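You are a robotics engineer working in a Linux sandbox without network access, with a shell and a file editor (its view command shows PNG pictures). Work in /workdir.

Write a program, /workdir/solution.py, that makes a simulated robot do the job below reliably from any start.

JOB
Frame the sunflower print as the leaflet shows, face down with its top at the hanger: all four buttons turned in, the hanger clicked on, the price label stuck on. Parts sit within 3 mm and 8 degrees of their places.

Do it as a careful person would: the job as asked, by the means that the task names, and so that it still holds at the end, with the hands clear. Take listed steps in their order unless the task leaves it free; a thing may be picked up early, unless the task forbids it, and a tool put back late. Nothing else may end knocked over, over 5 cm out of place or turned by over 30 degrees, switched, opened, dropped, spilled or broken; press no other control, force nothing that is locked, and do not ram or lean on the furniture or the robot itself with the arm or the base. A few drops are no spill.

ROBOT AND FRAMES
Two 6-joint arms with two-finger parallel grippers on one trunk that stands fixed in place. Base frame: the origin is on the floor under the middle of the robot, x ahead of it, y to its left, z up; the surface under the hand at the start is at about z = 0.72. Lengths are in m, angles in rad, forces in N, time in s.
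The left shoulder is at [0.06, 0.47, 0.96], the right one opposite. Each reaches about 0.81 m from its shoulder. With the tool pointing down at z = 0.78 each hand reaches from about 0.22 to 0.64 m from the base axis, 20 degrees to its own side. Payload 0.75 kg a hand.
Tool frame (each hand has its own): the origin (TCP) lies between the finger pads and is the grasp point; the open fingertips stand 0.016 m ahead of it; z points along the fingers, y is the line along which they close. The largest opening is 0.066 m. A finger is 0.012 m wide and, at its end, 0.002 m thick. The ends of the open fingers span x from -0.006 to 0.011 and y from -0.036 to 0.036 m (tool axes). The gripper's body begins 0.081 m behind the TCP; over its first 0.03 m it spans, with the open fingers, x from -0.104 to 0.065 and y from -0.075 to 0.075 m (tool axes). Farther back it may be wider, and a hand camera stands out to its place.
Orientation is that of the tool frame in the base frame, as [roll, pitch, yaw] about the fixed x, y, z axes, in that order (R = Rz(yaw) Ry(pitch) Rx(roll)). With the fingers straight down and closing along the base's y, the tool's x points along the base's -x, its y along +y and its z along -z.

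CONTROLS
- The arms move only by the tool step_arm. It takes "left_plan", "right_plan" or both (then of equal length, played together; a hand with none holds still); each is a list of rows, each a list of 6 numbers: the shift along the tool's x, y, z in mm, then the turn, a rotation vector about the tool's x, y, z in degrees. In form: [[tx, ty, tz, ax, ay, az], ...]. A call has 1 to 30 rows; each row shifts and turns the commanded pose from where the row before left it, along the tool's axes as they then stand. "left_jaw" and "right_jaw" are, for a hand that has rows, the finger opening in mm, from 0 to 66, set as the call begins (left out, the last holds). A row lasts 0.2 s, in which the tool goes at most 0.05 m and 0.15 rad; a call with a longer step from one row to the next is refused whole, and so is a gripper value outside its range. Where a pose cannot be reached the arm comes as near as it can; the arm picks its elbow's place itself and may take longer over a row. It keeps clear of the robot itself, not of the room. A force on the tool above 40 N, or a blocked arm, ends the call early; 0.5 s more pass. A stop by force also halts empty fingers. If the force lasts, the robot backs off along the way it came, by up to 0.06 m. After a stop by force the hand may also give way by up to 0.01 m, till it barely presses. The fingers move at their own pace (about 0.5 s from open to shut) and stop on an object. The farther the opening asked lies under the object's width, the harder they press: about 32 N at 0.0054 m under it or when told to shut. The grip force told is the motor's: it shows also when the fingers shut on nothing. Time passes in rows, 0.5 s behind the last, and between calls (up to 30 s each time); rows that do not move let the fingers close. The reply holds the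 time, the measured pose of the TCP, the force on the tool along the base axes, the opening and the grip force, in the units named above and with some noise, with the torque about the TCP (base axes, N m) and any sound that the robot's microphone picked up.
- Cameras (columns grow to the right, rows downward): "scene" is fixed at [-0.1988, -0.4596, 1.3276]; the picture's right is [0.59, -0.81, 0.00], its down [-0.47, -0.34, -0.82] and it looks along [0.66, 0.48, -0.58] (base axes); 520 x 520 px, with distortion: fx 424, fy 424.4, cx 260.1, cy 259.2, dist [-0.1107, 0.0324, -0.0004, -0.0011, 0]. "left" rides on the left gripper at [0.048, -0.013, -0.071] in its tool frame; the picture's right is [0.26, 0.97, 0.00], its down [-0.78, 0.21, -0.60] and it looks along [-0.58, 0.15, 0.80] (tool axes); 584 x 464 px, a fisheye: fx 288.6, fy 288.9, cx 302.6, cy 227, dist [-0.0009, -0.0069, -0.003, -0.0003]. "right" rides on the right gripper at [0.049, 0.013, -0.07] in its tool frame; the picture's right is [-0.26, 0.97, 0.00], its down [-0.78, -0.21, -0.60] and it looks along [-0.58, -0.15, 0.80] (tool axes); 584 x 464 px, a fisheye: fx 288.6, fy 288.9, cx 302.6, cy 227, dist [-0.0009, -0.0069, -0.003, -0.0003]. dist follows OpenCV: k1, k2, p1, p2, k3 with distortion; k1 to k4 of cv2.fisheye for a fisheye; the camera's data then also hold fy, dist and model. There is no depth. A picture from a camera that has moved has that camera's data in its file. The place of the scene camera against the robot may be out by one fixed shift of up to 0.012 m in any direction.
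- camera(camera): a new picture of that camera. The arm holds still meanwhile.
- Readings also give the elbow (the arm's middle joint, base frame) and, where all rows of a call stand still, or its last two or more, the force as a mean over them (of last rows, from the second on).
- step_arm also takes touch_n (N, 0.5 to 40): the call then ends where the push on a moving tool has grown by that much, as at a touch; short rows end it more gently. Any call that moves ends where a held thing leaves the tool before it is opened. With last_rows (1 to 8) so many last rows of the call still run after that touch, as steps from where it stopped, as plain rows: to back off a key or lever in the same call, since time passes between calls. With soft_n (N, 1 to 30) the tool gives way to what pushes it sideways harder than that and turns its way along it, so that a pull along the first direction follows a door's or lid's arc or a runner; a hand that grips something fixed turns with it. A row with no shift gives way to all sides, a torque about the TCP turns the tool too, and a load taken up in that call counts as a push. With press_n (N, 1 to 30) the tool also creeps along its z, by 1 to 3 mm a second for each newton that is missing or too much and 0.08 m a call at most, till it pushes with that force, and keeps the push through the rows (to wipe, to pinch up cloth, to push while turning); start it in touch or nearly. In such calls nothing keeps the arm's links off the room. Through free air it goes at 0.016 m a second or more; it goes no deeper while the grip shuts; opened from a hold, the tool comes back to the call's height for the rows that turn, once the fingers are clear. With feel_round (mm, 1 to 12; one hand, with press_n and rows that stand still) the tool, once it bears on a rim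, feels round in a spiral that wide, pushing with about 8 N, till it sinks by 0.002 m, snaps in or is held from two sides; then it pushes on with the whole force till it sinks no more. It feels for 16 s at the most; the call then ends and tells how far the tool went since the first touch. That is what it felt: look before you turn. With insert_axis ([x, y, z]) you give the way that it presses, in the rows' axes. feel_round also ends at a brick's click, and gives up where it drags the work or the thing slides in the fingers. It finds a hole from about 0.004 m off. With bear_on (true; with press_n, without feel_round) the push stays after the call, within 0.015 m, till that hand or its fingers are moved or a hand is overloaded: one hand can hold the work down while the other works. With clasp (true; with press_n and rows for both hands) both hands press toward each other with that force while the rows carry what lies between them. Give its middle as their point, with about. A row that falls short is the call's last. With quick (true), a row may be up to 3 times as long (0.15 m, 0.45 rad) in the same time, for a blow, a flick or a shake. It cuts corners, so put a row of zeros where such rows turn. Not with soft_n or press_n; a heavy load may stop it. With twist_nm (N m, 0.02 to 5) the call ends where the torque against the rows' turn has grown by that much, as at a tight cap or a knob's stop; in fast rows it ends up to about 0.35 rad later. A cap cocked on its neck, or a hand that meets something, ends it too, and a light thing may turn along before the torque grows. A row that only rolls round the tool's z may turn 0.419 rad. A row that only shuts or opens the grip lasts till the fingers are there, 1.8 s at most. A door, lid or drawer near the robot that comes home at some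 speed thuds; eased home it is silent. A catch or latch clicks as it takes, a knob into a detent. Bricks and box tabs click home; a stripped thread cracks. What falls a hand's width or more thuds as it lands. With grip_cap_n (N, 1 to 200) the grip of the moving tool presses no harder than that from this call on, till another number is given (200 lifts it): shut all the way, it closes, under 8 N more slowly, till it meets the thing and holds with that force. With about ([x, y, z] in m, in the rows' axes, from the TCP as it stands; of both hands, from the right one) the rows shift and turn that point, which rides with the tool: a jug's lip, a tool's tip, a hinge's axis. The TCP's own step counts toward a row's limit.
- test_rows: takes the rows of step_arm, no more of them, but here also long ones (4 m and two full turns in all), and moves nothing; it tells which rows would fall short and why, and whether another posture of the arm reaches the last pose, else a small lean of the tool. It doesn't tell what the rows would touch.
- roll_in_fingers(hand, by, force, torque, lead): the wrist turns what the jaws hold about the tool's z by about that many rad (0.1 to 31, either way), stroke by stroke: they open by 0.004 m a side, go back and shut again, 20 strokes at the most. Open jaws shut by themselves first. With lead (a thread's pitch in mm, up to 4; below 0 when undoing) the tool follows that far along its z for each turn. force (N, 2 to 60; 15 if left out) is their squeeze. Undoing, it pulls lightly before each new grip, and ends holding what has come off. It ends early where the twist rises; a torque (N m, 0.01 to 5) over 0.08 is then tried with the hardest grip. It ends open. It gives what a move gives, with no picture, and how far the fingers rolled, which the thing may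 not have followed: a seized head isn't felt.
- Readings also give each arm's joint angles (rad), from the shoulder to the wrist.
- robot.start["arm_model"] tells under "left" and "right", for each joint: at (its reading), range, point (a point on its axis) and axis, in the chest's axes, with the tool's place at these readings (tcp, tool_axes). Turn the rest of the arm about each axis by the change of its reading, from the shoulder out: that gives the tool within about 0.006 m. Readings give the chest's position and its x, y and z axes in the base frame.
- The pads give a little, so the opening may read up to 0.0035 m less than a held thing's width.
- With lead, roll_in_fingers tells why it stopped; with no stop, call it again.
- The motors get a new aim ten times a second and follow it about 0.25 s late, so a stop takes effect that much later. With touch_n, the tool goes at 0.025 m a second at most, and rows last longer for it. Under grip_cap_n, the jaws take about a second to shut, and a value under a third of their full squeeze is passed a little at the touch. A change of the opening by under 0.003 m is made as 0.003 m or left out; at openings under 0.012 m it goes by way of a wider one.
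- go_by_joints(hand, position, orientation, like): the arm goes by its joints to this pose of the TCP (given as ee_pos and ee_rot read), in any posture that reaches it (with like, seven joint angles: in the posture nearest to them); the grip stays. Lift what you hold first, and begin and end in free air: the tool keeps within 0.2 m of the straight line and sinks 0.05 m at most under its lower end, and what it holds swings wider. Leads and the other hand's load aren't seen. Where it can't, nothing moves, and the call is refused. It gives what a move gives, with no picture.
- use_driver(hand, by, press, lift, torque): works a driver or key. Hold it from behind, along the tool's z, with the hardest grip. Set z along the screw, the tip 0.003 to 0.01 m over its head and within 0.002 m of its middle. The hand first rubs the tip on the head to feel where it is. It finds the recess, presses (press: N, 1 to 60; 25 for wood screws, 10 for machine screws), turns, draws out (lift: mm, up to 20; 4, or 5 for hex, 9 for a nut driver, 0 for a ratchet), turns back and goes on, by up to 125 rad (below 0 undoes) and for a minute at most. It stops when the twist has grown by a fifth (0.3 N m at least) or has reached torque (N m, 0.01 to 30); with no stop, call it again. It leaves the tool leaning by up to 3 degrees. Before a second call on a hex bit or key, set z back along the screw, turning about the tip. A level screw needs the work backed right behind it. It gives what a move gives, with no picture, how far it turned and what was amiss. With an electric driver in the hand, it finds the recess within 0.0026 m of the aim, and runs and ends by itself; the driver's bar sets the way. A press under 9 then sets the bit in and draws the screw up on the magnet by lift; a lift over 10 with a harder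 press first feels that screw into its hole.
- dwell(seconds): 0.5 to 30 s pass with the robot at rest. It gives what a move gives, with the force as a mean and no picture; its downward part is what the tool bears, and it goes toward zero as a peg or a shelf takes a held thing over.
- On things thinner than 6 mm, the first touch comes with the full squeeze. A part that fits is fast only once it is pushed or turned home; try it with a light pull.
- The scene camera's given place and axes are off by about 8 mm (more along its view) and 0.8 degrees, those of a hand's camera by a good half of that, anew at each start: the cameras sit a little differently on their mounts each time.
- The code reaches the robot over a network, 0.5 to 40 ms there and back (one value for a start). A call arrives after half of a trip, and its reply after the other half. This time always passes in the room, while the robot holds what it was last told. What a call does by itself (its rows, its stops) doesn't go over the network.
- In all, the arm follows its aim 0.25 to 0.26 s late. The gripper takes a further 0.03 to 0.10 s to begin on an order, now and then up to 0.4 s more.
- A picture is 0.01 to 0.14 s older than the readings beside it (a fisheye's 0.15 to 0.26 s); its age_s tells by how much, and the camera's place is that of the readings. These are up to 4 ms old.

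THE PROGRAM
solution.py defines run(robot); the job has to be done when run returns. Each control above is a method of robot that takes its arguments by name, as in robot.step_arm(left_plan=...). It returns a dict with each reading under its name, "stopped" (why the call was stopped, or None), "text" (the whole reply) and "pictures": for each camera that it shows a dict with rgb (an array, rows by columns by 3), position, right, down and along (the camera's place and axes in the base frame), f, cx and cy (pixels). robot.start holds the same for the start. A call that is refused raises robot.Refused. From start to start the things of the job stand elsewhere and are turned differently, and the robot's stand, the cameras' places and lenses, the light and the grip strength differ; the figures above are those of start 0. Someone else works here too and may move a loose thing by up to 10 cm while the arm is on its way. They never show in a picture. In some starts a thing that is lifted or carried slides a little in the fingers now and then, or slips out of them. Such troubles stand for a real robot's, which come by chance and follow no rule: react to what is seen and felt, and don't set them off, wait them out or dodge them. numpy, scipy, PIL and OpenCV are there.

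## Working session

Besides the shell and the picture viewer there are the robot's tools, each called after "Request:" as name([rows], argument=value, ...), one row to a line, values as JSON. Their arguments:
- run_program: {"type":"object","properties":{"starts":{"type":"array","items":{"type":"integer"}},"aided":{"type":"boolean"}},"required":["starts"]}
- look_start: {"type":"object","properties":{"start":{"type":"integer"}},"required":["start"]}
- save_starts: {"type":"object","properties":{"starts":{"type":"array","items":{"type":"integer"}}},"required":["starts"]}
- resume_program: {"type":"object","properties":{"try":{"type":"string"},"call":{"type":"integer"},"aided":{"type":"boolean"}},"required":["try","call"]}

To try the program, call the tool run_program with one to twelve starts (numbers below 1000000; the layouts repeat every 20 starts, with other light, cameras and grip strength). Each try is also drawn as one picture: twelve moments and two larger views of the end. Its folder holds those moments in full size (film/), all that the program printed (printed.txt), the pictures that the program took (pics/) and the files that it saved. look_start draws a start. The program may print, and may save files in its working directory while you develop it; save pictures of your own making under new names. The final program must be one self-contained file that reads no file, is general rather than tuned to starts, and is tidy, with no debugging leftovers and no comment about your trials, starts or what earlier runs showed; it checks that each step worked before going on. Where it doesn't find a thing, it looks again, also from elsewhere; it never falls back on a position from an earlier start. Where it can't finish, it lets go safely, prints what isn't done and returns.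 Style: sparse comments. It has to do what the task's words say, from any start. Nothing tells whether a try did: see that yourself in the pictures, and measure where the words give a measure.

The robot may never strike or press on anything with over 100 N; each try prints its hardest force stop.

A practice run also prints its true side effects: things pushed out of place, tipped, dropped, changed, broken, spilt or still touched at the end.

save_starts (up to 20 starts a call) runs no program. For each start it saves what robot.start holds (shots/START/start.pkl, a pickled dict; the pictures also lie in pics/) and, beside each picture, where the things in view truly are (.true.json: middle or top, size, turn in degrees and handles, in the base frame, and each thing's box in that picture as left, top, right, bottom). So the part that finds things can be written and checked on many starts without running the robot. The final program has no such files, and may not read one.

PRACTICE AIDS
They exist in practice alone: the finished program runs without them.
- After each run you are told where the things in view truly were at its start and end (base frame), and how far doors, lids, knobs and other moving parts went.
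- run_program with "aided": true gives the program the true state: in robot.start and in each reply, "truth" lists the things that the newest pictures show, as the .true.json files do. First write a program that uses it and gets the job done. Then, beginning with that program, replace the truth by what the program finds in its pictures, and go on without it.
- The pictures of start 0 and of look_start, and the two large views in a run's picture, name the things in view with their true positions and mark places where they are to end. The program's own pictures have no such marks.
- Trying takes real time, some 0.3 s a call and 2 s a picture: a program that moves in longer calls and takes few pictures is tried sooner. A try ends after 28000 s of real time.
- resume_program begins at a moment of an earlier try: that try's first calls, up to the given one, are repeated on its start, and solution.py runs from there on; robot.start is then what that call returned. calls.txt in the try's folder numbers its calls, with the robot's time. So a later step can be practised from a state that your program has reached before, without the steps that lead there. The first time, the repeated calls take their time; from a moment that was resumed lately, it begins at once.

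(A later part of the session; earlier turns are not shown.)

```bash
cd /workdir && cat src/e_job.py src/f_sheets.py
```

```text
# ---------------------------------------------------------------- the job

FILLING = flat(0.405, 0, -90 * DEG)
FACING = np.arange(-150, -29, 6) * DEG
LOOSE = np.repeat([0.02, 0.1], 3)
SNUG = np.repeat([5 * MM, 0.02], 3)


class Job:
    def __init__(self, robot):
        self.robot, self.frame = robot, Frame()
        self.unseen = Thing('unseen part of the table', [block(150, 900, -600, 600, 0, 165),
                                                        block(620, 900, -330, 350, 0, 275)], flat(0, 0, 0))
        self.sheets = [Sheet('glass pane', 2, (-1, 1, 0), glass_tint),
                       Sheet('window mat', 2, (-0.3, 0, 1), mat_tint, (68, 114)),
                       Print('sunflower print', 2, (-0.5, 0, 1), print_tint),
                       Sheet('backing board', 3, (0.6, -1, 0), backing_tint)]
        self.hanger, self.label, self.feeder, self.leaflet = Hanger(), Label(), Feeder(), Leaflet()
        self.things = [self.frame, self.unseen, self.hanger, self.feeder, self.leaflet, *self.sheets]
        self.things += [sheet.holder for sheet in self.sheets]
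        self.left, self.right = self.arms = [Arm(robot, side, self.things) for side in ('left', 'right')]
        self.left.other, self.right.other = self.right, self.left
        self.sightings, self.places = [], []

    def park(self, arm):
        home = arm.joints(facing(-Z, Y, (0.3, 0.38 * arm.sign, 0.99)))
        if np.abs(arm.q - home).max() > 0.1:
            arm.travel(home)

    def sight_frame(self, view, radius, yaws):
        """Measure the frame from one view, for the calibration."""
        frame = self.frame
        score, guess = search(frame, [view], frame.centre, radius, yaws, 4 * MM)
        fits = []
        for half in (0, np.pi)[:1 + (np.ptp(yaws) > np.pi)]:
            frame.pose = guess @ turn(Z * half)
            fits.append((fit(frame, [view], LOOSE, (12, 8, 5, 3, 2, 1.5)), frame.pose, frame.firmness))
        share, frame.pose, frame.firmness = max(fits, key=lambda option: option[0])
        note('sight', view.arm.side, score, [round(f[0], 2) for f in fits], frame.centre)
        if score < 0.5 or share < 0.65 or not view.sees(view.project(apply(frame.pose, frame.PLATE))).any():
            return False
        self.sightings.append((view.arm, view.raw, max(len(self.places) - 1, 0), inv(view.pose) @ frame.pose,
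                               frame.firmness))
        return True

    def recalibrate(self):
        self.places, errors = calibrate(self.arms, self.sightings, self.places)
        self.frame.pose = self.places[-1]
        note('calibrated', errors.round(1))

    def survey(self):
        """Look at the frame from many sides with each hand, to learn the arms' errors."""
        frame, views = self.frame, []
        frame.pose = flat(0.43, 0, 0)
        for arm in self.arms:
            arm.sync()
        self.park(self.right)
        for arm in self.arms:
            own, good = [], 0
            for side, rise, roll in ((140, 65, 1), (95, 55, 2.4), (90, 75, 0), (175, 55, 0.8), (150, 75, -1),
                                     (120, 60, 1.5), (160, 60, 0), (110, 70, 0.5)):
                arm.travel(arm.vantage(frame.centre, side * DEG * arm.sign, rise * DEG, 0.28, -roll * arm.sign), OPEN)
                own.append(arm.look())
                yaws = yaw_of(frame.pose) + np.arange(-8, 9, 4) * DEG if good else np.arange(0, 360, 5) * DEG
                before = frame.pose
                if self.sight_frame(own[-1], 0.06 if good else 0.18, yaws):
                    good += 1
                    self.places = self.places or [flat(*frame.centre[:2], yaw_of(frame.pose))]
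                    self.recalibrate()
                else:
                    frame.pose = before
                if good == 5:
                    break
            if good < 3:
                raise Trouble('the frame was not found')
            arm.outline, share = finger_mount(arm, own)
            note('fingers', share, change(arm.lens, arm.outline) / MM)
            self.recalibrate()
            views += own + self.look_around(arm)
        for view in views:
            view.place()
        frame.known = True
        return views

    def look_around(self, arm):
        views = []
        for x, y, side, rise in ((0.5, 0.32, 175, 50), (0.55, 0.3, 140, 55), (0.34, 0.25, 170, 80)):
            arm.travel(arm.vantage(np.array([x, y * arm.sign, 0.76]), side * DEG * arm.sign, rise * DEG, 0.3), OPEN)
            views.append(arm.look())
        self.park(arm)
        return views

    def take_stock(self, things, views):
        for thing in things:
            score, T = search(thing, views, (0.52, 0), (0.3, 0.5), FACING, 5 * MM)
            note('stock', thing.name, score, T[:2, 3], yaw_of(T) / DEG)
            thing.stand(T)
        self.unseen.known = False


def best(options, what):
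    """The option with the highest merit, which comes first in each; none will do whose merit is not above zero."""
    merit, *choice = max(options, key=lambda option: option[0])
    note('best', what, merit)
    if merit <= 0:
        raise Trouble('%s is out of reach' % what)
    return choice


def overlook(job, arm, margin=0.02):
    frame = job.frame
    arm.travel(arm.vantage(apply(frame.pose, outline(corners(151, 150, 16, 25), 0.02)[0]),
                           yaw_of(frame.pose) + (90 + 70 * arm.sign) * DEG, 68 * DEG, 0.18, margin=margin), OPEN)


def spot_frame(job, view, radius=0.03, swing=12):
    """Measure the frame near where it was; tells whether it was seen."""
    frame, before = job.frame, job.frame.pose
    yaws = yaw_of(before) + np.arange(-swing, swing + 1, 4) * DEG
    score, frame.pose = search(frame, [view], frame.centre, radius, yaws, 3 * MM, 0.1)
    fits = []
    for guess in (before, frame.pose):
        frame.pose = guess
        fits.append((fit(frame, [view], SNUG, (12, 8, 5, 3, 2, 1.5)), frame.pose))
    share, frame.pose = max(fits, key=lambda option: option[0])
    note('frame', score, [round(float(f[0]), 2) for f in fits], frame.centre / MM, yaw_of(frame.pose) / DEG); keep(view, [frame])
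    if score < 0.55 or share < 0.3:
        frame.pose = before
    return frame.pose is not before


def find_frame(job, arm):
    for side, distance, radius, swing in ((160, 0.22, 0.05, 20), (140, 0.3, 0.14, 60), (100, 0.34, 0.2, 60)):
        edge = apply(job.frame.pose, outline(corners(151, 201, 16), 0.03)[0])
        arm.travel(arm.vantage(edge, side * DEG * arm.sign, 68 * DEG, distance), OPEN)
        if spot_frame(job, arm.look(), radius, swing):
            return
    raise Trouble('the frame was not found')


def check_frame(job, arm):
    if not spot_frame(job, arm.look()):
        raise Trouble('the frame is no longer where it was')


def move_frame(job, goal):
    """Take the empty frame by a side rail and slide it to the goal."""
    frame, options = job.frame, []
    for arm, x, y, lean, half in itertools.product(job.arms, (-63.5, 63.5), (-48, 48), (0, -20, 20), (1, -1)):
        hold = facing(heading(np.pi / 2, (lean - 90) * DEG), X * half, MM * np.array([x, y, 7.5])) @ shift(*-TIP)
        poses = [shift(z=h) @ T @ hold for T in (frame.pose, goal) for h in (0.06, 0)]
        options.append((arm.ease(poses, [frame], 0.045, margin=0.004) * (1 - abs(lean) / 100), arm, hold))
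    arm, hold = best(options, 'the frame')
    job.park(arm.other)
    arm.travel(arm.joints(shift(z=0.06) @ frame.pose @ hold), OPEN)
    check_frame(job, arm)
    for height in (0.022, 0):
        arm.line(shift(z=height) @ frame.pose @ hold, 0.008, 0.045)
        arm.settle(shift(z=height) @ frame.pose @ hold, within=MM, tries=5)
    arm.grip(0.015)
    note('rail', arm.gap)
    if arm.gap > 0.018:
        arm.line(shift(z=2 * MM) @ goal @ hold, free=False)
        frame.pose = goal
    arm.grip(0.045)
    arm.line(shift(z=0.06) @ arm.pose)
    find_frame(job, arm)
    job.park(arm)


def push_frame(job, goal):
    """Push the frame ahead and square with both fingertips on its near side."""
    frame, options = job.frame, []
    for arm, lean, half in itertools.product(job.arms, (0, 15), (1, -1)):
        hold = facing(heading(np.pi / 2, (lean - 90) * DEG), X * half, MM * np.array([0, -107, 9])) @ shift(*-TIP)
        poses = [shift(z=h) @ T @ shift(y=-0.01) @ hold for T in (frame.pose, goal) for h in (0.04, 0)]
        options.append((arm.ease(poses, [frame], OPEN, margin=0) * (1 + lean / 50), arm, hold))
    arm, hold = best(options, 'the frame')
    job.park(arm.other)
    arm.travel(arm.joints(shift(z=0.04) @ frame.pose @ shift(y=-0.01) @ hold), OPEN)
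    check_frame(job, arm)
    arm.line(frame.pose @ shift(y=-0.01) @ hold, 0.006)
    arm.through(between([arm.pose, frame.pose @ hold, goal @ hold], 0.004), free=False)
    frame.pose = goal
    arm.line(goal @ shift(0, -0.01, 0.04) @ hold)
    find_frame(job, arm)
    job.park(arm)


def square_frame(job):
    for _ in range(3):
        miss = change(FILLING, job.frame.pose)
        if length(miss[:2]) < 0.012 and abs(miss[5]) < 5 * DEG:
            return
        move_frame(job, FILLING)
    raise Trouble('the frame did not come to its working place')


def dab(job, spots, jaw, forces):
    """Press on spots of the frame with both fingertips, which stand apart along its width."""
    frame, options = job.frame, []
    for arm, lean, half in itertools.product(job.arms, (0, 15, 25, 35), (1, -1)):
        touch = turn(X * lean * DEG) @ facing(-Z, X * half)
        touch = touch @ shift(*-lowest(touch))
        poses = [frame.pose @ shift(*spot + Z * h) @ touch for spot in spots for h in (0.04, 0)]
        options.append((arm.ease(poses, [frame], jaw, margin=0) * (1 - lean / 50), arm, touch))
    arm, touch = best(options, 'the spot to press')
    job.park(arm.other)
    arm.travel(arm.joints(frame.pose @ shift(*spots[0] + Z * 0.04) @ touch), OPEN)
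    check_frame(job, arm)
    for spot in spots:
        above, down = (frame.pose @ shift(*spot + Z * h) @ touch for h in (8 * MM, -1.5 * MM))
        arm.line(above, 0.006, jaw)
        arm.settle(above, within=MM, tries=4)
        arm.line(down, 0.003, free=False)
        arm.press(forces)
        note('dab', ROBOT[0].prev[arm.side + '_ft_force'], change(down, arm.pose)[:3] / MM, arm.sounds)
        arm.line(above, 0.004, free=False)
    arm.line(shift(z=0.035) @ above)
    return arm


# ---------------------------------------------------------------- the four sheets

SLOPE, STEEP, CANT = 30 * DEG, 60 * DEG, 35 * DEG
BITE, CHUTE = 4 * MM, 38 * MM


def laying(frame, sheet, side=1, offset=(0, 0, 0), slope=SLOPE, roll=0.0):
    """The sheet's pose on the frame, raised about its far corner on that side from where it is to lie."""
    z = frame.floor
    corner = np.array([51 * MM * side, 76 * MM, z])
    return (shift(*offset) @ about(corner, Y * roll * side) @ about(corner, -X * slope)
            @ shift(z=z + sheet.thickness / 2) @ turn(X * np.pi))


def release(frame, grip):
    """Poses of the open hand in which a sheet's near edge slides down the lower finger and off its tip.
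    The finger is canted, so that the edge runs on its corner and does not catch on the pad."""
    far, lower = np.array([0, 76.3 * MM, frame.floor]), np.sign(grip[1, 2])
    tip = TIP + Y * lower * CHUTE / 2

    def hand(slope, pitch, cant):
        edge = far + 0.152 * heading(-np.pi / 2, slope)
        return (shift(*edge) @ turn(X * (np.pi - pitch)) @ shift(0, -76 * MM, -CHUTE / 2) @ inv(grip)
                @ about(tip, -Z * lower * cant))

    slopes = np.array([5, 25]) * DEG
    least = np.interp((frame.TOP + 5) * MM, [apply(hand(slope, STEEP, CANT), tip)[2] for slope in slopes], slopes)
    way = [hand(*step) for step in np.linspace((SLOPE - CHUTE / 0.3, SLOPE, 0), (least, STEEP, CANT), 14)]
    return [frame.pose @ T for T in way + [shift(y=-0.024) @ way[-1]]]


def find_sheet(job, sheet, arm):
    for rise, distance in ((40, 0.2), (50, 0.28), (60, 0.36)):
        front = sheet.pose[:3, 2]
        arm.travel(arm.vantage(apply(sheet.pose, outline(corners(*sheet.SIZE, 0), 0.03)[0]), np.arctan2(front[1], front[0]), rise * DEG, distance), OPEN)
        view = arm.look()
        before, fits = sheet.holder.pose, []
        for guess in (before, search(sheet, [view], sheet.centre, 0.12, FACING, 4 * MM, 0.7)[1]):
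            sheet.stand(guess)
            share = fit(sheet, [view], [0.02, 0.004, 0.02, 0.02, 0.15, 0.02], (12, 8, 5, 3, 2), [sheet.holder])
            fits.append((share, sheet.pose))
        share, sheet.pose = max(fits, key=lambda option: option[0])
        note('find', sheet.name, [round(f[0], 2) for f in fits], sheet.centre, yaw_of(sheet.pose) / DEG); tr(sheet.name)
        keep(view, [sheet])
        if share > 0.7:
            sheet.holder.pose = flat(*apply(sheet.pose, -82 * MM * Y)[:2], yaw_of(sheet.pose))
            return
        sheet.stand(before)
    raise Trouble('the %s was not found' % sheet.name)


def drawn_near(sheet, tip, drag=0.0):
    """The sheet's pose with its holder tipped and slid toward the robot."""
    return sheet.pose @ shift(z=drag * MM) @ about(MM * np.array([0, -82, 34]), X * tip * DEG)


def plan_grasp(job, sheet):
    """An arm and its way to the sheet's top edge. A sheet too far off is tipped into reach and stood up nearer,
    since it would jam in a tilted holder."""
    leans = [(tip, lean) for tip in range(0, 37, 3) for lean in range(0, 2 * tip + 1, 3)]
    options = []
    for arm, skew, half in itertools.product(job.arms, (0, 15, -15), (1, -1)):
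        hold = shift(y=76 * MM - BITE) @ turn(Z * skew * DEG) @ facing(-Y, Z * half) @ shift(-TIP[0])

        def reached(poses):
            return all(leeway(arm.joints(T)) > 0.02 for T in poses)

        def tipping(tip, lean):
            arc = [drawn_near(sheet, tip * s) @ about(76 * MM * Y, X * lean * DEG * (1 - s)) @ hold
                   for s in np.linspace(0, 1, tip // 2 + 1)]
            return [arc[0] @ shift(z=-0.05)] + arc

        def lifting(tip, drag):
            return [drawn_near(sheet, min(tip, 3), drag) @ shift(y=h) @ hold for h in (0, 0.035)]

        tip, lean = next((option for option in leans if reached(tipping(*option))), (None, None))
        drag = next((drag for drag in range(0, 150, 6) if tip is not None and reached(lifting(tip, drag))), None)
        if drag is None:
            continue
        slide = [drawn_near(sheet, *step) @ hold for step in np.linspace((tip, 0), (min(tip, 3), drag), 1 + drag // 5)]
        way = tipping(tip, lean), slide[1:], lifting(tip, drag)[1]
        lay = [job.frame.pose @ laying(job.frame, sheet, offset=Z * h) @ hold for h in (0.03, 0)]
        ease = min(arm.ease([*way[0][:2], slide[0], slide[-1], way[2]], [sheet], 0.04),
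                   arm.ease(lay + release(job.frame, inv(hold))[::7], [job.frame, sheet], 0.02, margin=0))
        if ease > 0:
            options.append((tip + drag / 4 + abs(skew) / 2 - 10 * ease, arm, hold, way, drag, (skew, half, tip, lean, drag)))
    if not options:
        raise Trouble('the %s is out of reach' % sheet.name)
    best = min(options, key=lambda option: option[0])
    note('plan', best[1].side, best[5])
    return best[1:5]


def take_sheet(job, sheet):
    arm = job.left if sheet.centre[1] > 0 else job.right
    job.park(arm.other)
    find_sheet(job, sheet, arm)
    arm, hold, ((above, *arc), slide, lifted), drag = plan_grasp(job, sheet)
    arm.travel(arm.joints(above), 0.04, 0.012)
    note('above', arm.settle(above, within=1.5 * MM) / MM)
    arm.line(arc[0])
    if len(arc) > 1:
        arm.through(arc[:1] * 2 + arc, 0.016)
    note('at', arm.settle(arc[-1], within=1.5 * MM, tries=4) / MM)
    arm.grip(0)
    note('gap', arm.gap / MM, change(arc[-1], arm.pose) / MM)
    if slide:
        arm.through(slide, free=False)
        keep(arm.look(), [sheet]); trh(sheet); tr(sheet.name)
    sheet.holder.pose, sheet.drawn = sheet.holder.pose @ shift(y=-drag * MM), drag * MM
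    arm.line(lifted, 0.005, free=False)
    arm.load = (sheet, inv(hold))
    sheet.known = False
    keep(arm.look(), [sheet]); trh(sheet)
    return arm


def put_back(job, sheet, arm):
    """Slide the empty holder back to where it stood, with the fingertips on its top."""
    holder, options = sheet.holder, []
    for half, lean in itertools.product((1, -1), (20, 30, 40, 50)):
        touch = shift(y=0.016, z=0.022) @ turn(X * lean * DEG) @ facing(-Z, X * half)
        touch = touch @ shift(*-lowest(touch))
        poses = [holder.pose @ shift(y=y, z=z) @ touch for y, z in
                 ((0, 0.04), (0, 0.006), (0.004, -0.004), (sheet.drawn, -0.004), (sheet.drawn - 0.01, 0.04))]
        options.append((arm.ease(poses, [holder], 0) - lean / 400, poses))
    above, start, down, there, away = max(options, key=lambda option: option[0])[1]
    arm.travel(arm.joints(above), 0)
    arm.line(start)
    arm.settle(start, within=1.5 * MM, tries=4)
    arm.through(between([start, down, there], 0.005), free=False)
    arm.line(away)
    holder.pose, sheet.drawn = holder.pose @ shift(y=sheet.drawn), 0.0
    keep(arm.look(), []); trh(sheet)


def watch(job, arm):
    """Measure the frame and the held sheet with both cameras."""
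    frame, (sheet, grip) = job.frame, arm.load
    own, other = arm.look(), arm.other.look()
    sheet.pose = arm.pose @ grip
    shares = fit_together([frame, sheet], [SNUG, [4 * MM, 4 * MM, 1.5 * MM, 0.02, 0.015, 0.05]],
                          own, other)
    arm.load = (sheet, inv(arm.pose) @ sheet.pose)
    note('watch', np.array(shares).round(2), (change(grip, arm.load[1]) / MM).round(1),
         'corners', (apply(inv(frame.pose) @ sheet.pose, corners(102, 152, sheet.thickness / 2 / MM)[:2]) / MM).round(1).tolist(),
         'frame', (frame.centre / MM).round(1), yaw_of(frame.pose) / DEG)
    keep(own, [frame, sheet])
    keep(other, [frame, sheet])
    return min(shares)


def enter(job, arm, side):
    """Lower one far corner into the rebate, push it into the frame's corner, and bring the other one down."""
    frame, (sheet, _) = job.frame, arm.load
    depth = frame.TOP - frame.floor / MM
    sunk, roll = depth - 7, 0.11

    def hand(x, y, z, tilt=roll):
        return frame.pose @ laying(frame, sheet, side, MM * np.array([x * side, y, z]), roll=tilt) @ inv(arm.load[1])

    corner = MM * np.array([51 * side, -76, 0])
    for height, within in ((depth + 3, 1.2), (max(sunk, 0) + 0.5, 0.8)):
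        goal = hand(-4, -6, height)
        arm.line(goal, 0.004)
        note('settle', arm.settle(goal, apply(arm.load[1], corner), within * MM) / MM)
        watch(job, arm)
    way = [hand(*step) for step in np.linspace((-4, -6, sunk, roll), (2, 1, sunk, roll), 6)[1:]]
    way += [hand(*step) for step in np.linspace((2, 1, sunk, roll), (4, 2, sunk, 0), 7)[1:]]
    way += [hand(*step) for step in np.linspace((4, 2, sunk, 0), (3.5, 3.5, min(sunk / 2, 0), 0), 3)[1:]]
    arm.through(way, free=False)
    watch(job, arm)
    edge = apply(inv(frame.pose) @ sheet.pose, corners(*sheet.SIZE, sheet.thickness / 2 / MM)[:2])
    return edge[:, 2].max() < frame.floor + max(2.5, depth - 4) * MM


def let_down(job, arm):
    frame, (sheet, grip) = job.frame, arm.load
    *way, out = release(frame, grip)
    arm.load, sheet.known, sheet.contrast = None, False, (0.5, 0.5, -0.4)
    arm.grip(CHUTE)
    arm.through(way, free=False)
    arm.line(out, 0.0015)
    arm.line(out @ shift(z=-0.06), jaw=OPEN)


def seated(job, sheet, arm):
    """Measure the sheet on the frame with both cameras; tells whether it lies flat in the rebate."""
    frame, fits = job.frame, []
    rim = apply(frame.pose, outline(corners(120, 170, 16), 0.03)[0])
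    arm.travel(arm.vantage(rim, yaw_of(frame.pose) + (-90 - 35 * arm.sign) * DEG, 48 * DEG, 0.2), OPEN)
    overlook(job, arm.other)
    own, other = arm.look(), arm.other.look()
    seat, spread = laying(frame, sheet, slope=0), np.repeat([5 * MM, 0.04], 3)
    fit_together([frame], [SNUG], own, other)
    for x, y, yaw in ((0, 0, 0), (0, -4, 0), (-6, -4, -4), (6, -4, 4), (-12, -4, -6), (12, -4, 6)):
        sheet.pose = frame.pose @ flat(x * MM, y * MM, yaw * DEG, -y * MM) @ seat
        fits.append((fit(sheet, [own, other], spread, (10, 6, 4, 3, 2), [frame]), sheet.pose))
    sheet.pose = max(fits, key=lambda option: option[0])[1]
    shares = fit_together([frame, sheet], [SNUG, spread], own, other, (4, 3, 2, 1.5))
    miss = apply(inv(frame.pose) @ sheet.pose, corners(*sheet.SIZE, 0)) - apply(seat, corners(*sheet.SIZE, 0))
    note('inspect', np.round(shares, 2), np.round([f[0] for f in fits], 2), 'xy', (miss.mean(0)[:2] / MM).round(1), 'z', (miss[:, 2] / MM).round(1), 'frame', (frame.centre / MM).round(1))
    keep(own, [frame, sheet]); keep(other, [frame, sheet]); trl(sheet.name)
    if min(shares) < 0.5:
        raise Trouble('the %s does not lie on the frame' % sheet.name)
    return miss[:, 2].max() < 3 * MM


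def coax(job, sheet, arm, outward, height):
    """Slide both fingertips over a rail, pushing the sheet's edge off it."""
    frame, options = job.frame, []
    wall = np.abs(outward[:2]) @ frame.REBATE / 2 * MM
    edge = max(apply(inv(frame.pose) @ sheet.pose, corners(*sheet.SIZE, 0)) @ outward)
    jaw = OPEN if outward[0] else 0.046
    for half, lean in itertools.product((1, -1), (0, 10, 20, 30)):
        touch = turn(np.cross(Z, outward) * -lean * DEG) @ facing(-Z, np.cross(Z, outward) * half)
        touch = touch @ shift(*-TIP + X * 5.5 * MM * np.sign(touch[:3, 0] @ outward))
        stop = wall - MM + sheet.thickness * np.tan((lean + 10) * DEG)
        steps = (edge + 5 * MM, 0.035), (edge + 5 * MM, height + MM), (stop, height), (wall + 5 * MM, 0.035)
        poses = [frame.pose @ shift(*outward * far + Z * (frame.TOP * MM + up)) @ touch for far, up in steps]
        options.append((arm.ease(poses, [frame], jaw, margin=0) * (1 - lean / 35), poses))
    above, start, end, away = best(options, 'the %s' % sheet.name)[0]
    arm.travel(arm.joints(above), jaw, 0.01)
    arm.line(start, 0.006)
    note('coax', outward, edge / MM, arm.settle(start, within=0.7 * MM) / MM)
    arm.line(end, 0.002, free=False)
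    note('stroked', apply(inv(frame.pose) @ arm.pose, TIP) / MM, apply(inv(frame.pose) @ end, TIP) / MM)
    arm.line(away)


def seat_sheet(job, sheet, arm):
    frame, heights = job.frame, [0, -1, 0.5, -2, 0, -1, 1]
    sides, urge = np.array([X, -X, Y, -Y]), np.array([3.0, 3.0, 1.0, 1.0])
    while not seated(job, sheet, arm):
        if not heights:
            raise Trouble('the %s did not sink into the frame' % sheet.name)
        rim = apply(inv(frame.pose) @ sheet.pose, corners(*sheet.SIZE, 0))
        over = (rim @ sides.T).max(0) - np.repeat(frame.REBATE, 2) / 2 * MM
        raised = (rim[:, 2] - rim[:, 2].mean()) @ (rim @ sides.T > 0)
        k = ((over + 0.3 * raised) * urge).argmax()
        urge[k] /= 2
        job.park(arm.other)
        coax(job, sheet, arm, sides[k], heights.pop(0) * MM)
    frame.filled.append(sheet)


def lay_sheet(job, sheet):
    frame = job.frame
    arm = take_sheet(job, sheet); tr(sheet.name)
    arm.travel(arm.joints(frame.pose @ laying(frame, sheet, offset=Z * 0.035) @ inv(arm.load[1])))
    sheet.pose, sheet.known = arm.pose @ arm.load[1], True
    overlook(job, arm.other, 0.03)
    watch(job, arm)
    side = 1 if frame.centre[1] > 0 else -1
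    for side in (side, side, -side):
        if enter(job, arm, side):
            break
        note('NOT ENTERED')
    checkpoint(job, 'entered%d' % len(frame.filled))
    let_down(job, arm)
    seat_sheet(job, sheet, arm)
    if sheet.drawn > 0.02:
        put_back(job, sheet, arm)
```

```bash
cd /workdir && cat src/g_buttons.py src/h_hanger.py src/i_label.py dev/dbg.py dev/full.py dev/r10.py n.sh
```

```text
# ---------------------------------------------------------------- the buttons

BUTTONS = {'bottom': (-10, 85.8, 180), 'top': (41.8, -85.8, 0), 'right': (60.6, -12, 90), 'left': (-60.6, 12, -90)}
TURNED, ENOUGH = 92 * DEG, 84 * DEG


def button_pose(frame, name, angle):
    x, y, parked = BUTTONS[name]
    return frame.pose @ shift(x * MM, y * MM, frame.TOP * MM) @ turn(Z * (parked * DEG + angle))


def button_angle(frame, name, view):
    """How far the button is turned in, or None if it is not in view."""
    angles = np.arange(-21, 112, 1.5) * DEG
    tab = MM * np.array([(x, y, 1.5) for x in (8, 11, 14, 17) for y in (-2.5, 0, 2.5)]
                        + [(x, 0, z) for x in (9, 12, 15) for z in (5, 9)])
    uv = view.project(np.array([apply(button_pose(frame, name, angle), tab) for angle in angles]))
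    score = (sample(brass(view.colours()), uv) * view.sees(uv)).mean(1)
    weight = np.maximum(score - 0.7 * score.max(), 0) + 1e-9
    note('button', name, score.max(), angles @ weight / weight.sum() / DEG, 'true', ROBOT[0].truth.get(name + ' turn button', {}).get('now'))
    return angles @ weight / weight.sum() if score.max() > 0.4 else None


def turn_button(job, name):
    """Pinch the button's fin and turn it about its pivot."""
    frame, options = job.frame, []

    def hand(hold, angle, height=0.0):
        return shift(z=height) @ button_pose(frame, name, angle) @ hold

    def look_from(angle):
        arm.travel(arm.joints(hand(hold, angle, 0.04)), OPEN)
        view = arm.look()
        found = button_angle(frame, name, view) if spot_frame(job, view) else None
        if found is None:
            raise Trouble('the %s button is not where it was' % name)
        return found

    for arm, half, lean in itertools.product(job.arms, (1, -1), (0, 15, -15, 25, -25, 35, -35)):
        hold = shift((12 - lean / 15) * MM, 0, 3.5 * MM) @ turn(Y * lean * DEG) @ facing(-Z, Y * half)
        hold = hold @ shift(*-TIP) @ shift(z=-5 * MM * abs(np.sin(lean * DEG)))
        poses = [hand(hold, 0, 0.04)] + [hand(hold, a) for a in np.linspace(0, TURNED, 5)] + [hand(hold, TURNED, 0.04)]
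        options.append((arm.ease(poses, [frame], 0.024, margin=0) * (1 - abs(lean) / 55), arm, hold))
    arm, hold = best(options, 'the %s button' % name)
    job.park(arm.other)
    angle = look_from(0)
    for more in (0, 4 * DEG, 8 * DEG):
        if angle > ENOUGH:
            break
        for height in (0.012, 0):
            arm.line(hand(hold, angle, height), 0.005, 0.024)
            arm.settle(hand(hold, angle, height), within=MM, tries=5)
        arm.grip(0)
        arm.through([hand(hold, a) for a in np.linspace(angle, TURNED + more, 20)], free=False)
        arm.grip(0.024)
        arm.line(shift(z=0.04) @ arm.pose)
        angle = look_from(np.pi / 2)
    job.park(arm)
    if angle <= ENOUGH:
        raise Trouble('the %s button did not turn in' % name)


# ---------------------------------------------------------------- the hanger

SEAT = shift(0, -91.6 * MM, 16.2 * MM) @ turn(Z * np.pi)
LYING = [5 * MM, 3 * MM, 5 * MM, 0.02, 0.3, 0.02]
ALL_ROUND = np.arange(0, 360, 10) * DEG


def pinch(lean, half, y, z):
    """The hand's pose on the hanger, closing along its plate and leaning from its z toward its y."""
    return facing(-heading(np.pi / 2, (90 - lean) * DEG), X * half, MM * np.array([0, y, z])) @ shift(*-TIP)


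SLANTED = pinch(48, -1, 1, 8.6)


def spot_hanger(hanger, view, centre, radius):
    score, T = search(hanger, [view], centre, radius, ALL_ROUND, 1.5 * MM)
    fits = []
    for half in (0, np.pi):
        hanger.pose = T @ about(-5 * MM * Y, Z * half) @ hanger.ON_SIDE
        fits.append((fit(hanger, [view], LYING, (10, 6, 4, 3, 2, 1.5)), hanger.pose))
    share, T = max(fits, key=lambda option: option[0])
    hanger.pose = flat(*T[:2, 3], yaw_of(T), T[2, 3] - 5 * MM) @ hanger.ON_SIDE
    note('hanger', score, [round(float(f[0]), 2) for f in fits], apply(hanger.pose, 2.5 * MM * Z), yaw_of(hanger.pose) / DEG)
    keep(view, [hanger]); tr('picture hanger')
    hanger.known = score > 0.4 and share > 0.55
    return hanger.known


def glints(job, view):
    """Places on the table with a patch of brass colour, the largest first."""
    step = 2 * MM
    plane = np.stack(np.broadcast_arrays(np.arange(0.2, 0.65, step)[:, None], np.arange(-0.3, 0.5, step), TABLE + 5 * MM), -1)
    tint = sample(brass(view.colours()) * view.free, view.project(plane))
    tint *= length(plane - view.pose[:3, 3]) < 0.42
    tint *= outside(block(-76, 76, -101, 101, -50, 50), apply(inv(job.frame.pose), plane)) > 4 * MM
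    mass = cv2.GaussianBlur(tint.astype(np.float32), (0, 0), 4)
    peaks = (mass == cv2.dilate(mass, np.ones((21, 21)))) & (mass > 0.06)
    note('glints', (plane[peaks][:, :2] / MM).round().tolist(), mass[peaks].round(2)); keep(view, [])
    return plane[peaks][np.argsort(-mass[peaks])][:3]


def find_hanger(job, arm):
    hanger = job.hanger
    hanger.known = False
    for spot in ((0.34, 0.22), (0.34, 0.35), (0.45, 0.2), (0.3, 0.05)):
        arm.travel(arm.vantage(np.r_[spot, TABLE] + corners(160, 220, 0), np.pi, 65 * DEG, 0.24), OPEN)
        for place in glints(job, arm.look()):
            arm.travel(arm.vantage(place + corners(50, 50, 0), np.pi, 65 * DEG, 0.15), OPEN)
            if spot_hanger(hanger, arm.look(), place, 0.03):
                return
    raise Trouble('the hanger was not found')


def take_hanger(job, arm, hold, jaw):
    hanger = job.hanger
    arm.travel(arm.joints(shift(z=0.03) @ hanger.pose @ hold), OPEN, 0.012)
    if not spot_hanger(hanger, arm.look(), hanger.centre, 0.012):
        raise Trouble('the hanger is no longer where it was')
    goal = hanger.pose @ hold
    for height in (0.012, 0):
        arm.line(shift(z=height) @ goal, 0.005, jaw)
        note('settle', arm.settle(shift(z=height) @ goal, within=0.7 * MM) / MM)
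    keep(arm.look(), [hanger])
    arm.grip(0)
    note('gap', arm.gap / MM)
    if min(abs(arm.gap - 0.021), abs(arm.gap - 0.039)) > 3 * MM:
        raise Trouble('the fingers missed the hanger')
    arm.load, hanger.known = (hanger, inv(arm.pose) @ hanger.pose), False
    arm.line(shift(z=0.04) @ goal, 0.008, free=False)


def slanted_ease(job, arm, T):
    return arm.ease([shift(z=h) @ T @ SLANTED for h in (0.03, 0)], [job.hanger], 0.036, margin=0)


def turn_hanger(job, arm):
    """Lay the hanger where it can be taken at a slant."""
    hanger, options = job.hanger, []
    for x, y, yaw in itertools.product((0.39, 0.41), (0.15, 0.17), (-90, -75)):
        goal = flat(x, y + job.frame.centre[1], yaw * DEG) @ hanger.ON_SIDE
        for half in (1, -1):
            hold = pinch(90, half, -2.5, 0.75)
            ease = [arm.ease([shift(z=h) @ T @ hold for h in (0.03, 0)], [hanger], 0.056, margin=0) for T in (hanger.pose, goal)]
            options.append((min(*ease, slanted_ease(job, arm, goal)), goal, hold))
    goal, hold = best(options, 'the hanger')
    take_hanger(job, arm, hold, 0.056)
    down = goal @ inv(arm.load[1])
    arm.travel(arm.joints(shift(z=0.04) @ down))
    arm.line(shift(z=MM) @ down, 0.006, free=False)
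    arm.load = None
    hanger.stand(goal)
    arm.grip(0.056)
    arm.line(shift(z=0.03) @ down)
    arm.grip(OPEN)
    if not spot_hanger(hanger, arm.look(), hanger.centre, 0.02):
        raise Trouble('the hanger did not come to lie as it should')


def watch_hanger(job, arm):
    """Measure the frame and the held hanger with both cameras."""
    frame, (hanger, grip) = job.frame, arm.load
    own, other = arm.look(), arm.other.look()
    hanger.pose = arm.pose @ grip
    shares = fit_together([frame, hanger], [SNUG, [0.7 * MM, 1.5 * MM, 1.5 * MM, 0.03, 0.02, 0.02]], own, other)
    arm.load = (hanger, inv(arm.pose) @ hanger.pose)
    note('watch', np.array(shares).round(2), (change(grip, arm.load[1]) / MM).round(1), 'to seat', (change(frame.pose @ SEAT, hanger.pose) / MM).round(1),
         'frame', (frame.centre / MM).round(1), yaw_of(frame.pose) / DEG)
    keep(own, [frame, hanger]); keep(other, [frame, hanger]); trl('picture hanger')
    return min(shares)


def insert_hanger(job, arm):
    """Set the pegs into the holes of the frame's plate and let go."""
    frame, hanger, other = job.frame, job.hanger, arm.other

    def hand(height):
        return frame.pose @ SEAT @ shift(z=height * MM) @ inv(arm.load[1])

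    arm.travel(arm.joints(hand(30)), margin=0.012)
    check_frame(job, arm)
    other.travel(other.vantage(apply(frame.pose @ SEAT, corners(50, 20, 5)), yaw_of(frame.pose) + 20 * DEG, 35 * DEG, 0.16), OPEN)
    watch_hanger(job, arm)
    for height in (12, 8):
        arm.line(hand(height), 0.004)
        note('settle', arm.settle(hand(height), apply(arm.load[1], -6 * MM * Z)) / MM)
        watch_hanger(job, arm)
    for height in (5, 2):
        note('settle', arm.settle(hand(height), apply(arm.load[1], -6 * MM * Z), tries=5) / MM)
    watch_hanger(job, arm)
    arm.load = None
    arm.grip(0.05)
    arm.line(shift(z=0.035) @ arm.pose, 0.006)
    arm.grip(OPEN)
    hanger.pose = frame.pose @ SEAT @ shift(z=1.5 * MM)
    own, side = arm.look(), other.look()
    shares = fit_together([frame, hanger], [SNUG, np.repeat([3 * MM, 0.1], 3)], own, side)
    note('placed', np.round(shares, 2), (change(frame.pose @ SEAT, hanger.pose) / MM).round(1)); trl('picture hanger')
    keep(own, [frame, hanger]); keep(side, [frame, hanger])


def fit_hanger(job):
    frame, hanger, arm = job.frame, job.hanger, job.left
    if frame.centre[0] < 0.47:
        push_frame(job, flat(0.48, frame.centre[1], -90 * DEG))
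    find_hanger(job, arm)
    if slanted_ease(job, arm, hanger.pose) < 0.05:
        turn_hanger(job, arm)
    take_hanger(job, arm, SLANTED, 0.036)
    checkpoint(job, 'hanger_taken')
    insert_hanger(job, arm)
    job.park(arm.other)
    arm = dab(job, [apply(SEAT, 11 * MM * Z)], 0.012, range(10, 41, 5))
    trl('picture hanger')
    if not arm.sounds:
        raise Trouble('the hanger did not click')
    job.park(arm)


# ---------------------------------------------------------------- the label

SCOOP, LAYING, DROOP = 60 * MM, 45 * DEG, 6 * DEG


def spot_label(job, view, centre, radius):
    label, feeder = job.label, job.feeder
    score, T = search(feeder, [view], centre, radius, FACING, 3 * MM, 0.5)
    label.pose, label.bend = T @ label.ON_FEEDER, 0.0
    share = fit(label, [view], [0.01, 0.01, 0.003, 0.01, 0.01, 0.1], (10, 6, 4, 3, 2))
    note('label', score, share, label.centre, yaw_of(label.pose) / DEG); keep(view, [label]); tr('price label')
    if score < 0.5 or share < 0.7:
        return False
    label.pose = flat(*label.centre[:2], yaw_of(label.pose), label.centre[2])
    feeder.stand(flat(*(label.pose @ inv(label.ON_FEEDER))[:2, 3], yaw_of(label.pose)))
    return True


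def find_label(job, arm):
    for side, distance in ((-130, 0.16), (-170, 0.24), (-100, 0.3)):
        edge = apply(job.feeder.pose @ Label.ON_FEEDER, corners(60, 85, 0))
        arm.travel(arm.vantage(edge, side * DEG, 65 * DEG, distance), OPEN)
        if spot_label(job, arm.look(), job.feeder.centre, 0.12):
            return
    raise Trouble('the label was not found')


def scooping(label, slope, skew, bend, back=0.0, gap=SCOOP):
    """The hand with its lower finger against the end of the tab, which is bent up so far."""
    end = apply(label.tab(bend), -label.HEAD) - back * Y
    bite = (7 + 3 * bend / slope) * MM
    return (label.pose @ shift(*end) @ turn(Z * skew * (1 - bend / slope)) @ turn(-X * slope) @ shift(0, bite, gap / 2)
            @ facing(Y, -Z) @ shift(*-TIP))


def take_label(job, arm):
    """Scoop the overhanging tab upright with the lower finger, pinch it and peel the label off."""
    label, options = job.label, []
    for slope, skew in itertools.product(np.arange(68, 83, 2) * DEG, (0,)):
        poses = [shift(z=0.03) @ scooping(label, slope, skew, 0, 6 * MM), scooping(label, slope, skew, 0, 6 * MM),
                 scooping(label, slope, skew, slope), scooping(label, slope, skew, slope, gap=0)]
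        options.append((arm.ease(poses, [job.feeder], SCOOP, margin=-0.02) - slope / 4, slope, skew))
    ease, slope, skew = max(options)
    note('scoop', ease, slope / DEG, skew / DEG)
    arm.travel(arm.joints(shift(z=0.03) @ scooping(label, slope, skew, 0, 6 * MM)), SCOOP, 0.008)
    if not spot_label(job, arm.look(), job.feeder.centre, 0.015):
        raise Trouble('the label is no longer where it was')
    start = scooping(label, slope, skew, 0, 6 * MM)
    arm.line(start, 0.005)
    note('start', arm.settle(start, TIP + Y * SCOOP / 2, MM) / MM, change(start, arm.pose) / MM)
    arm.through([scooping(label, slope, skew, 0, back * MM) for back in (4, 2, 0, -1)]
                + [scooping(label, slope, skew, bend, -MM) for bend in np.linspace(0, slope, 14)], free=False)
    keep(arm.look(), [label]); tr('price label')
    for gap in np.linspace(SCOOP, 0, 6)[1:]:
        arm.line(scooping(label, slope, skew, slope, gap=gap), jaw=gap, free=False)
    hold = scooping(label, slope, skew, slope, gap=0)
    arm.load = (label, inv(hold) @ label.pose @ label.tab(slope))
    tr('price label')
    arm.line(label.pose @ shift(0, 0.025, 0.075) @ inv(label.pose) @ hold, 0.005, free=False)
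    keep(arm.look(), [label]); tr('price label')


def watch_label(job, arm):
    """Measure the frame and the held label with both cameras."""
    frame, (label, grip) = job.frame, arm.load
    own, other = arm.look(), arm.other.look()
    label.bend = -DROOP
    label.pose = arm.pose @ grip @ inv(label.tab(label.bend))
    shares = fit_together([frame, label], [SNUG, [4 * MM, 4 * MM, 1 * MM, 0.04, 0.015, 0.1]], own, other)
    arm.load = (label, inv(arm.pose) @ label.pose @ label.tab(label.bend))
    note('watch', np.array(shares).round(2), (change(grip, arm.load[1]) / MM).round(1), 'centre', apply(inv(frame.pose), label.centre) / MM,
         'frame', (frame.centre / MM).round(1), yaw_of(frame.pose) / DEG)
    keep(own, [frame, label]); keep(other, [frame, label]); trl()
    return min(shares)


def lay_label(job, arm):
    """Set the label's far edge down in its place, roll the rest down behind it and draw the finger out."""
    frame, label, other = job.frame, job.label, arm.other

    def hand(height, raised=LAYING + DROOP):
        return (frame.pose @ shift(z=frame.floor + height * MM) @ about(label.HEAD, -X * raised)
                @ label.tab(LAYING - raised) @ inv(arm.load[1]))

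    arm.travel(arm.joints(hand(25)))
    other.travel(other.vantage(apply(frame.pose, corners(104, 70, 16, 45)), yaw_of(frame.pose) + 130 * DEG, 85 * DEG, 0.16), OPEN)
    watch_label(job, arm)
    for height in (10, 5):
        arm.line(hand(height), 0.004)
        note('settle', arm.settle(hand(height), apply(arm.load[1], label.HEAD), 0.7 * MM) / MM)
        watch_label(job, arm)
    for height in (2, 0, -2):
        note('settle', arm.settle(hand(height), apply(arm.load[1], label.HEAD)) / MM)
    way = [hand(*step) for step in np.linspace((-2, LAYING + DROOP), (2, 0), 14)[1:]]
    arm.through(way, free=False)
    arm.load = None
    arm.grip(0.012)
    out = frame.pose @ shift(y=-0.02) @ inv(frame.pose) @ way[-1]
    arm.line(out, 0.003)
    arm.line(shift(z=0.05) @ out)
    label_miss(job, other.look())


def label_miss(job, view):
    """How far the label lies from its place, as a shift and a turn."""
    frame, label = job.frame, job.label
    spot_frame(job, view)
    label.pose, label.bend = frame.pose @ shift(z=frame.floor + 0.3 * MM), 0.0
    share = fit(label, [view], [5 * MM, 5 * MM, 0.3 * MM, 0.01, 0.01, 0.1], (16, 10, 6, 4, 3, 2))
    miss = change(frame.pose, label.pose)
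    note('label miss', share, miss[:2] / MM, miss[5] / DEG); keep(view, [frame, label]); trl()
    if share < 0.6:
        raise Trouble('the label does not lie on the backing')
    return length(miss[:2]), abs(miss[5])


def stick_label(job):
    arm = job.right
    job.park(arm.other)
    find_label(job, arm)
    take_label(job, arm)
    checkpoint(job, 'label_taken')
    lay_label(job, arm)
    job.park(arm.other)
    arm = dab(job, [np.array([0, y * MM, job.frame.floor]) for y in (27, 0, -27)], 0.026, [10])
    overlook(job, arm)
    off, turned = label_miss(job, arm.look())
    job.park(arm)
    if off > 3 * MM or turned > 8 * DEG:
        raise Trouble('the label is stuck on %.0f mm and %.0f degrees off its place' % (off / MM, turned / DEG))


# ---- development only
import pickle, time
np.set_printoptions(precision=4, suppress=True, linewidth=170)
LOGF = []
def note(*a):
    t = ' '.join('%.3f' % x if isinstance(x, (float, np.floating)) else str(x) for x in a)
    LOGF.append(t)
    if ROBOT: ROBOT[0].flush(t)
    else: print(t)
ROBOT = []
class Spy:
    def __init__(s, robot):
        s.r = robot; s.start = robot.start; s.Refused = robot.Refused; s.calls = 0; s.truth = {}; s.last = robot.start; s.t = robot.start.get('time', 0); s.f = open('notes.txt', 'w'); ROBOT[:] = [s]; s.take(robot.start)
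    def flush(s, t): s.f.write('[%d %.0fs] %s\n' % (s.calls, s.t, t)); s.f.flush()
    def take(s, r):
        s.t = r.get('time', s.t)
        for th in r.get('truth') or []:
            n = th['name']
            if n == 'sheet holder':
                near = [k for k, t in s.truth.items() if k.startswith(n) and length(np.subtract(t['centre'], th['centre'])[:2]) < 0.05]
                n = near[0] if near else n + str(len(s.truth))
            old = s.truth.get(n)
            if old and length(np.subtract(old['centre'], th['centre'])) > 0.012 and 'button' not in n: s.flush('  moved %s %s %s -> %s %s tilt %s' % (n, old['centre'], old.get('yaw'), th['centre'], th.get('yaw'), th.get('tilt'))) if hasattr(s, 'f') else 0
            s.truth[n] = th
    def __getattr__(s, n):
        f = getattr(s.r, n)
        def g(*a, **k):
            r = f(*a, **k); s.calls += 1; s.take(r)
            if n != 'camera': s.prev, s.last = s.last, r
            if r.get('stopped'): s.flush('STOPPED ' + str(r['stopped'])[:150])
            if 'out of reach' in r.get('text', '') and n != 'test_rows': s.flush('SHORT ' + r['text'][r['text'].index('out of reach'):][:150])
            for l in r.get('text', '').splitlines():
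                if l.startswith('heard'): s.flush('SOUND ' + l[:100])
            return r
        return g
def tr(*names):
    for n in names:
        t = ROBOT[0].truth.get(n)
        note('  truth', n, t and {k: t[k] for k in ('centre', 'yaw', 'tilt', 'foot_top_z', 'now') if k in t})
class Pk(pickle.Pickler):
    def persistent_id(s, o):
        if isinstance(o, Spy): return 'robot'
        if isinstance(o, (type, type(note))) and globals().get(o.__name__) is o and o.__module__ == Spy.__module__: return 'c:' + o.__name__
    def reducer_override(s, o):
        if globals().get(type(o).__name__) is type(o) and type(o).__module__ == Spy.__module__:
            d = dict(o.__dict__)
            if isinstance(o, View): d['rgb'] = np.clip(d['rgb'].round(), 0, 255).astype(np.uint8) if d['arm'] is None else d['rgb'].astype(np.float16)
            import copyreg
            return copyreg._reconstructor, (type(o), object, None), d
        return NotImplemented
class Upk(pickle.Unpickler):
    def persistent_load(s, p): return (ROBOT[0] if ROBOT else None) if p == 'robot' else globals()[p[2:]]
def dump(o, name):
    with open(name + '.pkl', 'wb') as f: Pk(f).dump(o)
    if ROBOT: note('dumped', name)
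def undump(path):
    return Upk(open(path, 'rb')).load()
def fix(views):
    for v in views: v.rgb = v.rgb.astype(np.float32)
    return views
LAGS = []
_play = Arm.play
def play(self, aims, jaw=None, **o):
    q0 = self.q; r = _play(self, aims, jaw, **o)
    LAGS.append((self.side, q0, np.array(aims), self.q, self.force)); return r
Arm.play = play
import copy
KEPT = []
def keep(view, things):
    v = copy.copy(view); v.arm = None
    KEPT.append((v, [copy.copy(t) for t in things], len(LOGF)))
    for t in KEPT[-1][1]:
        if hasattr(t, 'filled'): t.filled = list(t.filled)
def checkpoint(job, name):
    dump((job, ROBOT[0].calls, ROBOT[0].truth), name)
def restore(path):
    job, ROBOT[0].calls, ROBOT[0].truth = undump(path); return job
def experiment(body):
    def run(robot):
        robot = Spy(robot)
        try: body(robot)
        except Exception as e:
            note('CRASH', type(e).__name__, e, [(f.name, f.lineno) for f in traceback.extract_tb(e.__traceback__)][2:])
        finally: dump(KEPT, 'kept'); dump(LAGS, 'lags')
    return run
def trh(sheet):
    hs = [t for n, t in ROBOT[0].truth.items() if n.startswith('sheet holder')]
    if not hs: return
    t = min(hs, key=lambda t: length(np.array(t['centre'])[:2] - sheet.holder.pose[:2, 3]))
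    note('  holder', t['centre'], t['yaw'], t['tilt'])
def trl(name='price label'):
    if name not in ROBOT[0].truth: return
    h, f = ROBOT[0].truth[name], ROBOT[0].truth['picture frame']
    note('  true in frame', name, (apply(inv(flat(*f['centre'][:2], f['yaw'] * DEG)), h['centre']) / MM).round(1), h['yaw'] - f['yaw'], h['tilt'], h['foot_top_z'], f['centre'], f['yaw'])
def extra(r): return [l for l in r['text'].split('\n') if l[:4] not in ('left', 'righ', 'ches', 'time', 'stop')]
import traceback
def go(job, step, *a):
    try: step(job, *a)
    except Trouble as e:
        note('CRASH', type(e).__name__, e, [(f.name, f.lineno) for f in traceback.extract_tb(e.__traceback__)][1:])
        for arm in job.arms:
            if arm.load: raise
            arm.grip(max(arm.jaw, 0.05)); arm.line(shift(z=0.04) @ arm.pose)
        for arm in job.arms: job.park(arm)
@experiment
def run(robot):
    job = Job(robot)
    job.take_stock([*job.sheets, job.feeder, job.leaflet], job.survey())
    square_frame(job)
    checkpoint(job, 'squared')
    for sheet in job.sheets:
        lay_sheet(job, sheet)
    for a in job.arms: job.park(a)
    checkpoint(job, 'filled')
    for name in BUTTONS:
        go(job, turn_button, name)
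    checkpoint(job, 'buttoned')
    go(job, fit_hanger)
    checkpoint(job, 'hung')
    stick_label(job)
    note('ALL DONE')
import traceback
@experiment
def run(robot):
    job = restore('/workdir/runs/054_start108/label_taken.pkl')
    arm, frame, label, other = job.right, job.frame, job.label, job.left
    def hand(height, raised=LAYING + DROOP, x=0, y=0):
        return (frame.pose @ shift(x * MM, y * MM, frame.floor + height * MM) @ about(label.HEAD, -X * raised)
                @ label.tab(LAYING - raised) @ inv(arm.load[1]))
    arm.travel(arm.joints(hand(25)))
    other.travel(other.vantage(apply(frame.pose, corners(60, 80, 30, 0)), yaw_of(frame.pose) + 180 * DEG, 25 * DEG, 0.14), OPEN)
    watch_label(job, arm)
    def see(what):
        note(what, 'F', arm.force, 'tip', (apply(inv(frame.pose) @ arm.pose, TIP) / MM).round(1)); keep(other.look(), [frame]); trl()
    note(robot.truth['price label'])
    arm.line(hand(10), 0.004); see('10')
    keep(arm.look(), [frame])
    arm.line(hand(0), 0.002); see('0')
    ways = [hand(*step) for step in np.linspace((-2, LAYING + DROOP), (2, 0), 13)]
    for k in (1, 5, 9):
        arm.through(ways[k:k + 4], free=False); see('roll%d' % k)
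    for k in (8, 4, 0):
        arm.through(ways[k:k + 4][::-1], free=False); see('back%d' % k)
    arm.line(hand(20), 0.002, free=False); see('20')
    arm.line(hand(35), 0.002, free=False); see('35')
#!/bin/bash
# n.sh run pattern width tail
for R in $(ls -d /workdir/runs/$1 /workdir/runs/${1}_start* 2>/dev/null); do echo "== ${R##*/}"; grep -E "$2" $R/notes.txt | sed "s/'centre': //; s/'foot_top_z': //; s/np.float64//g; s/  */ /g" | cut -c1-${3:-190} | tail -${4:-400}; done
```

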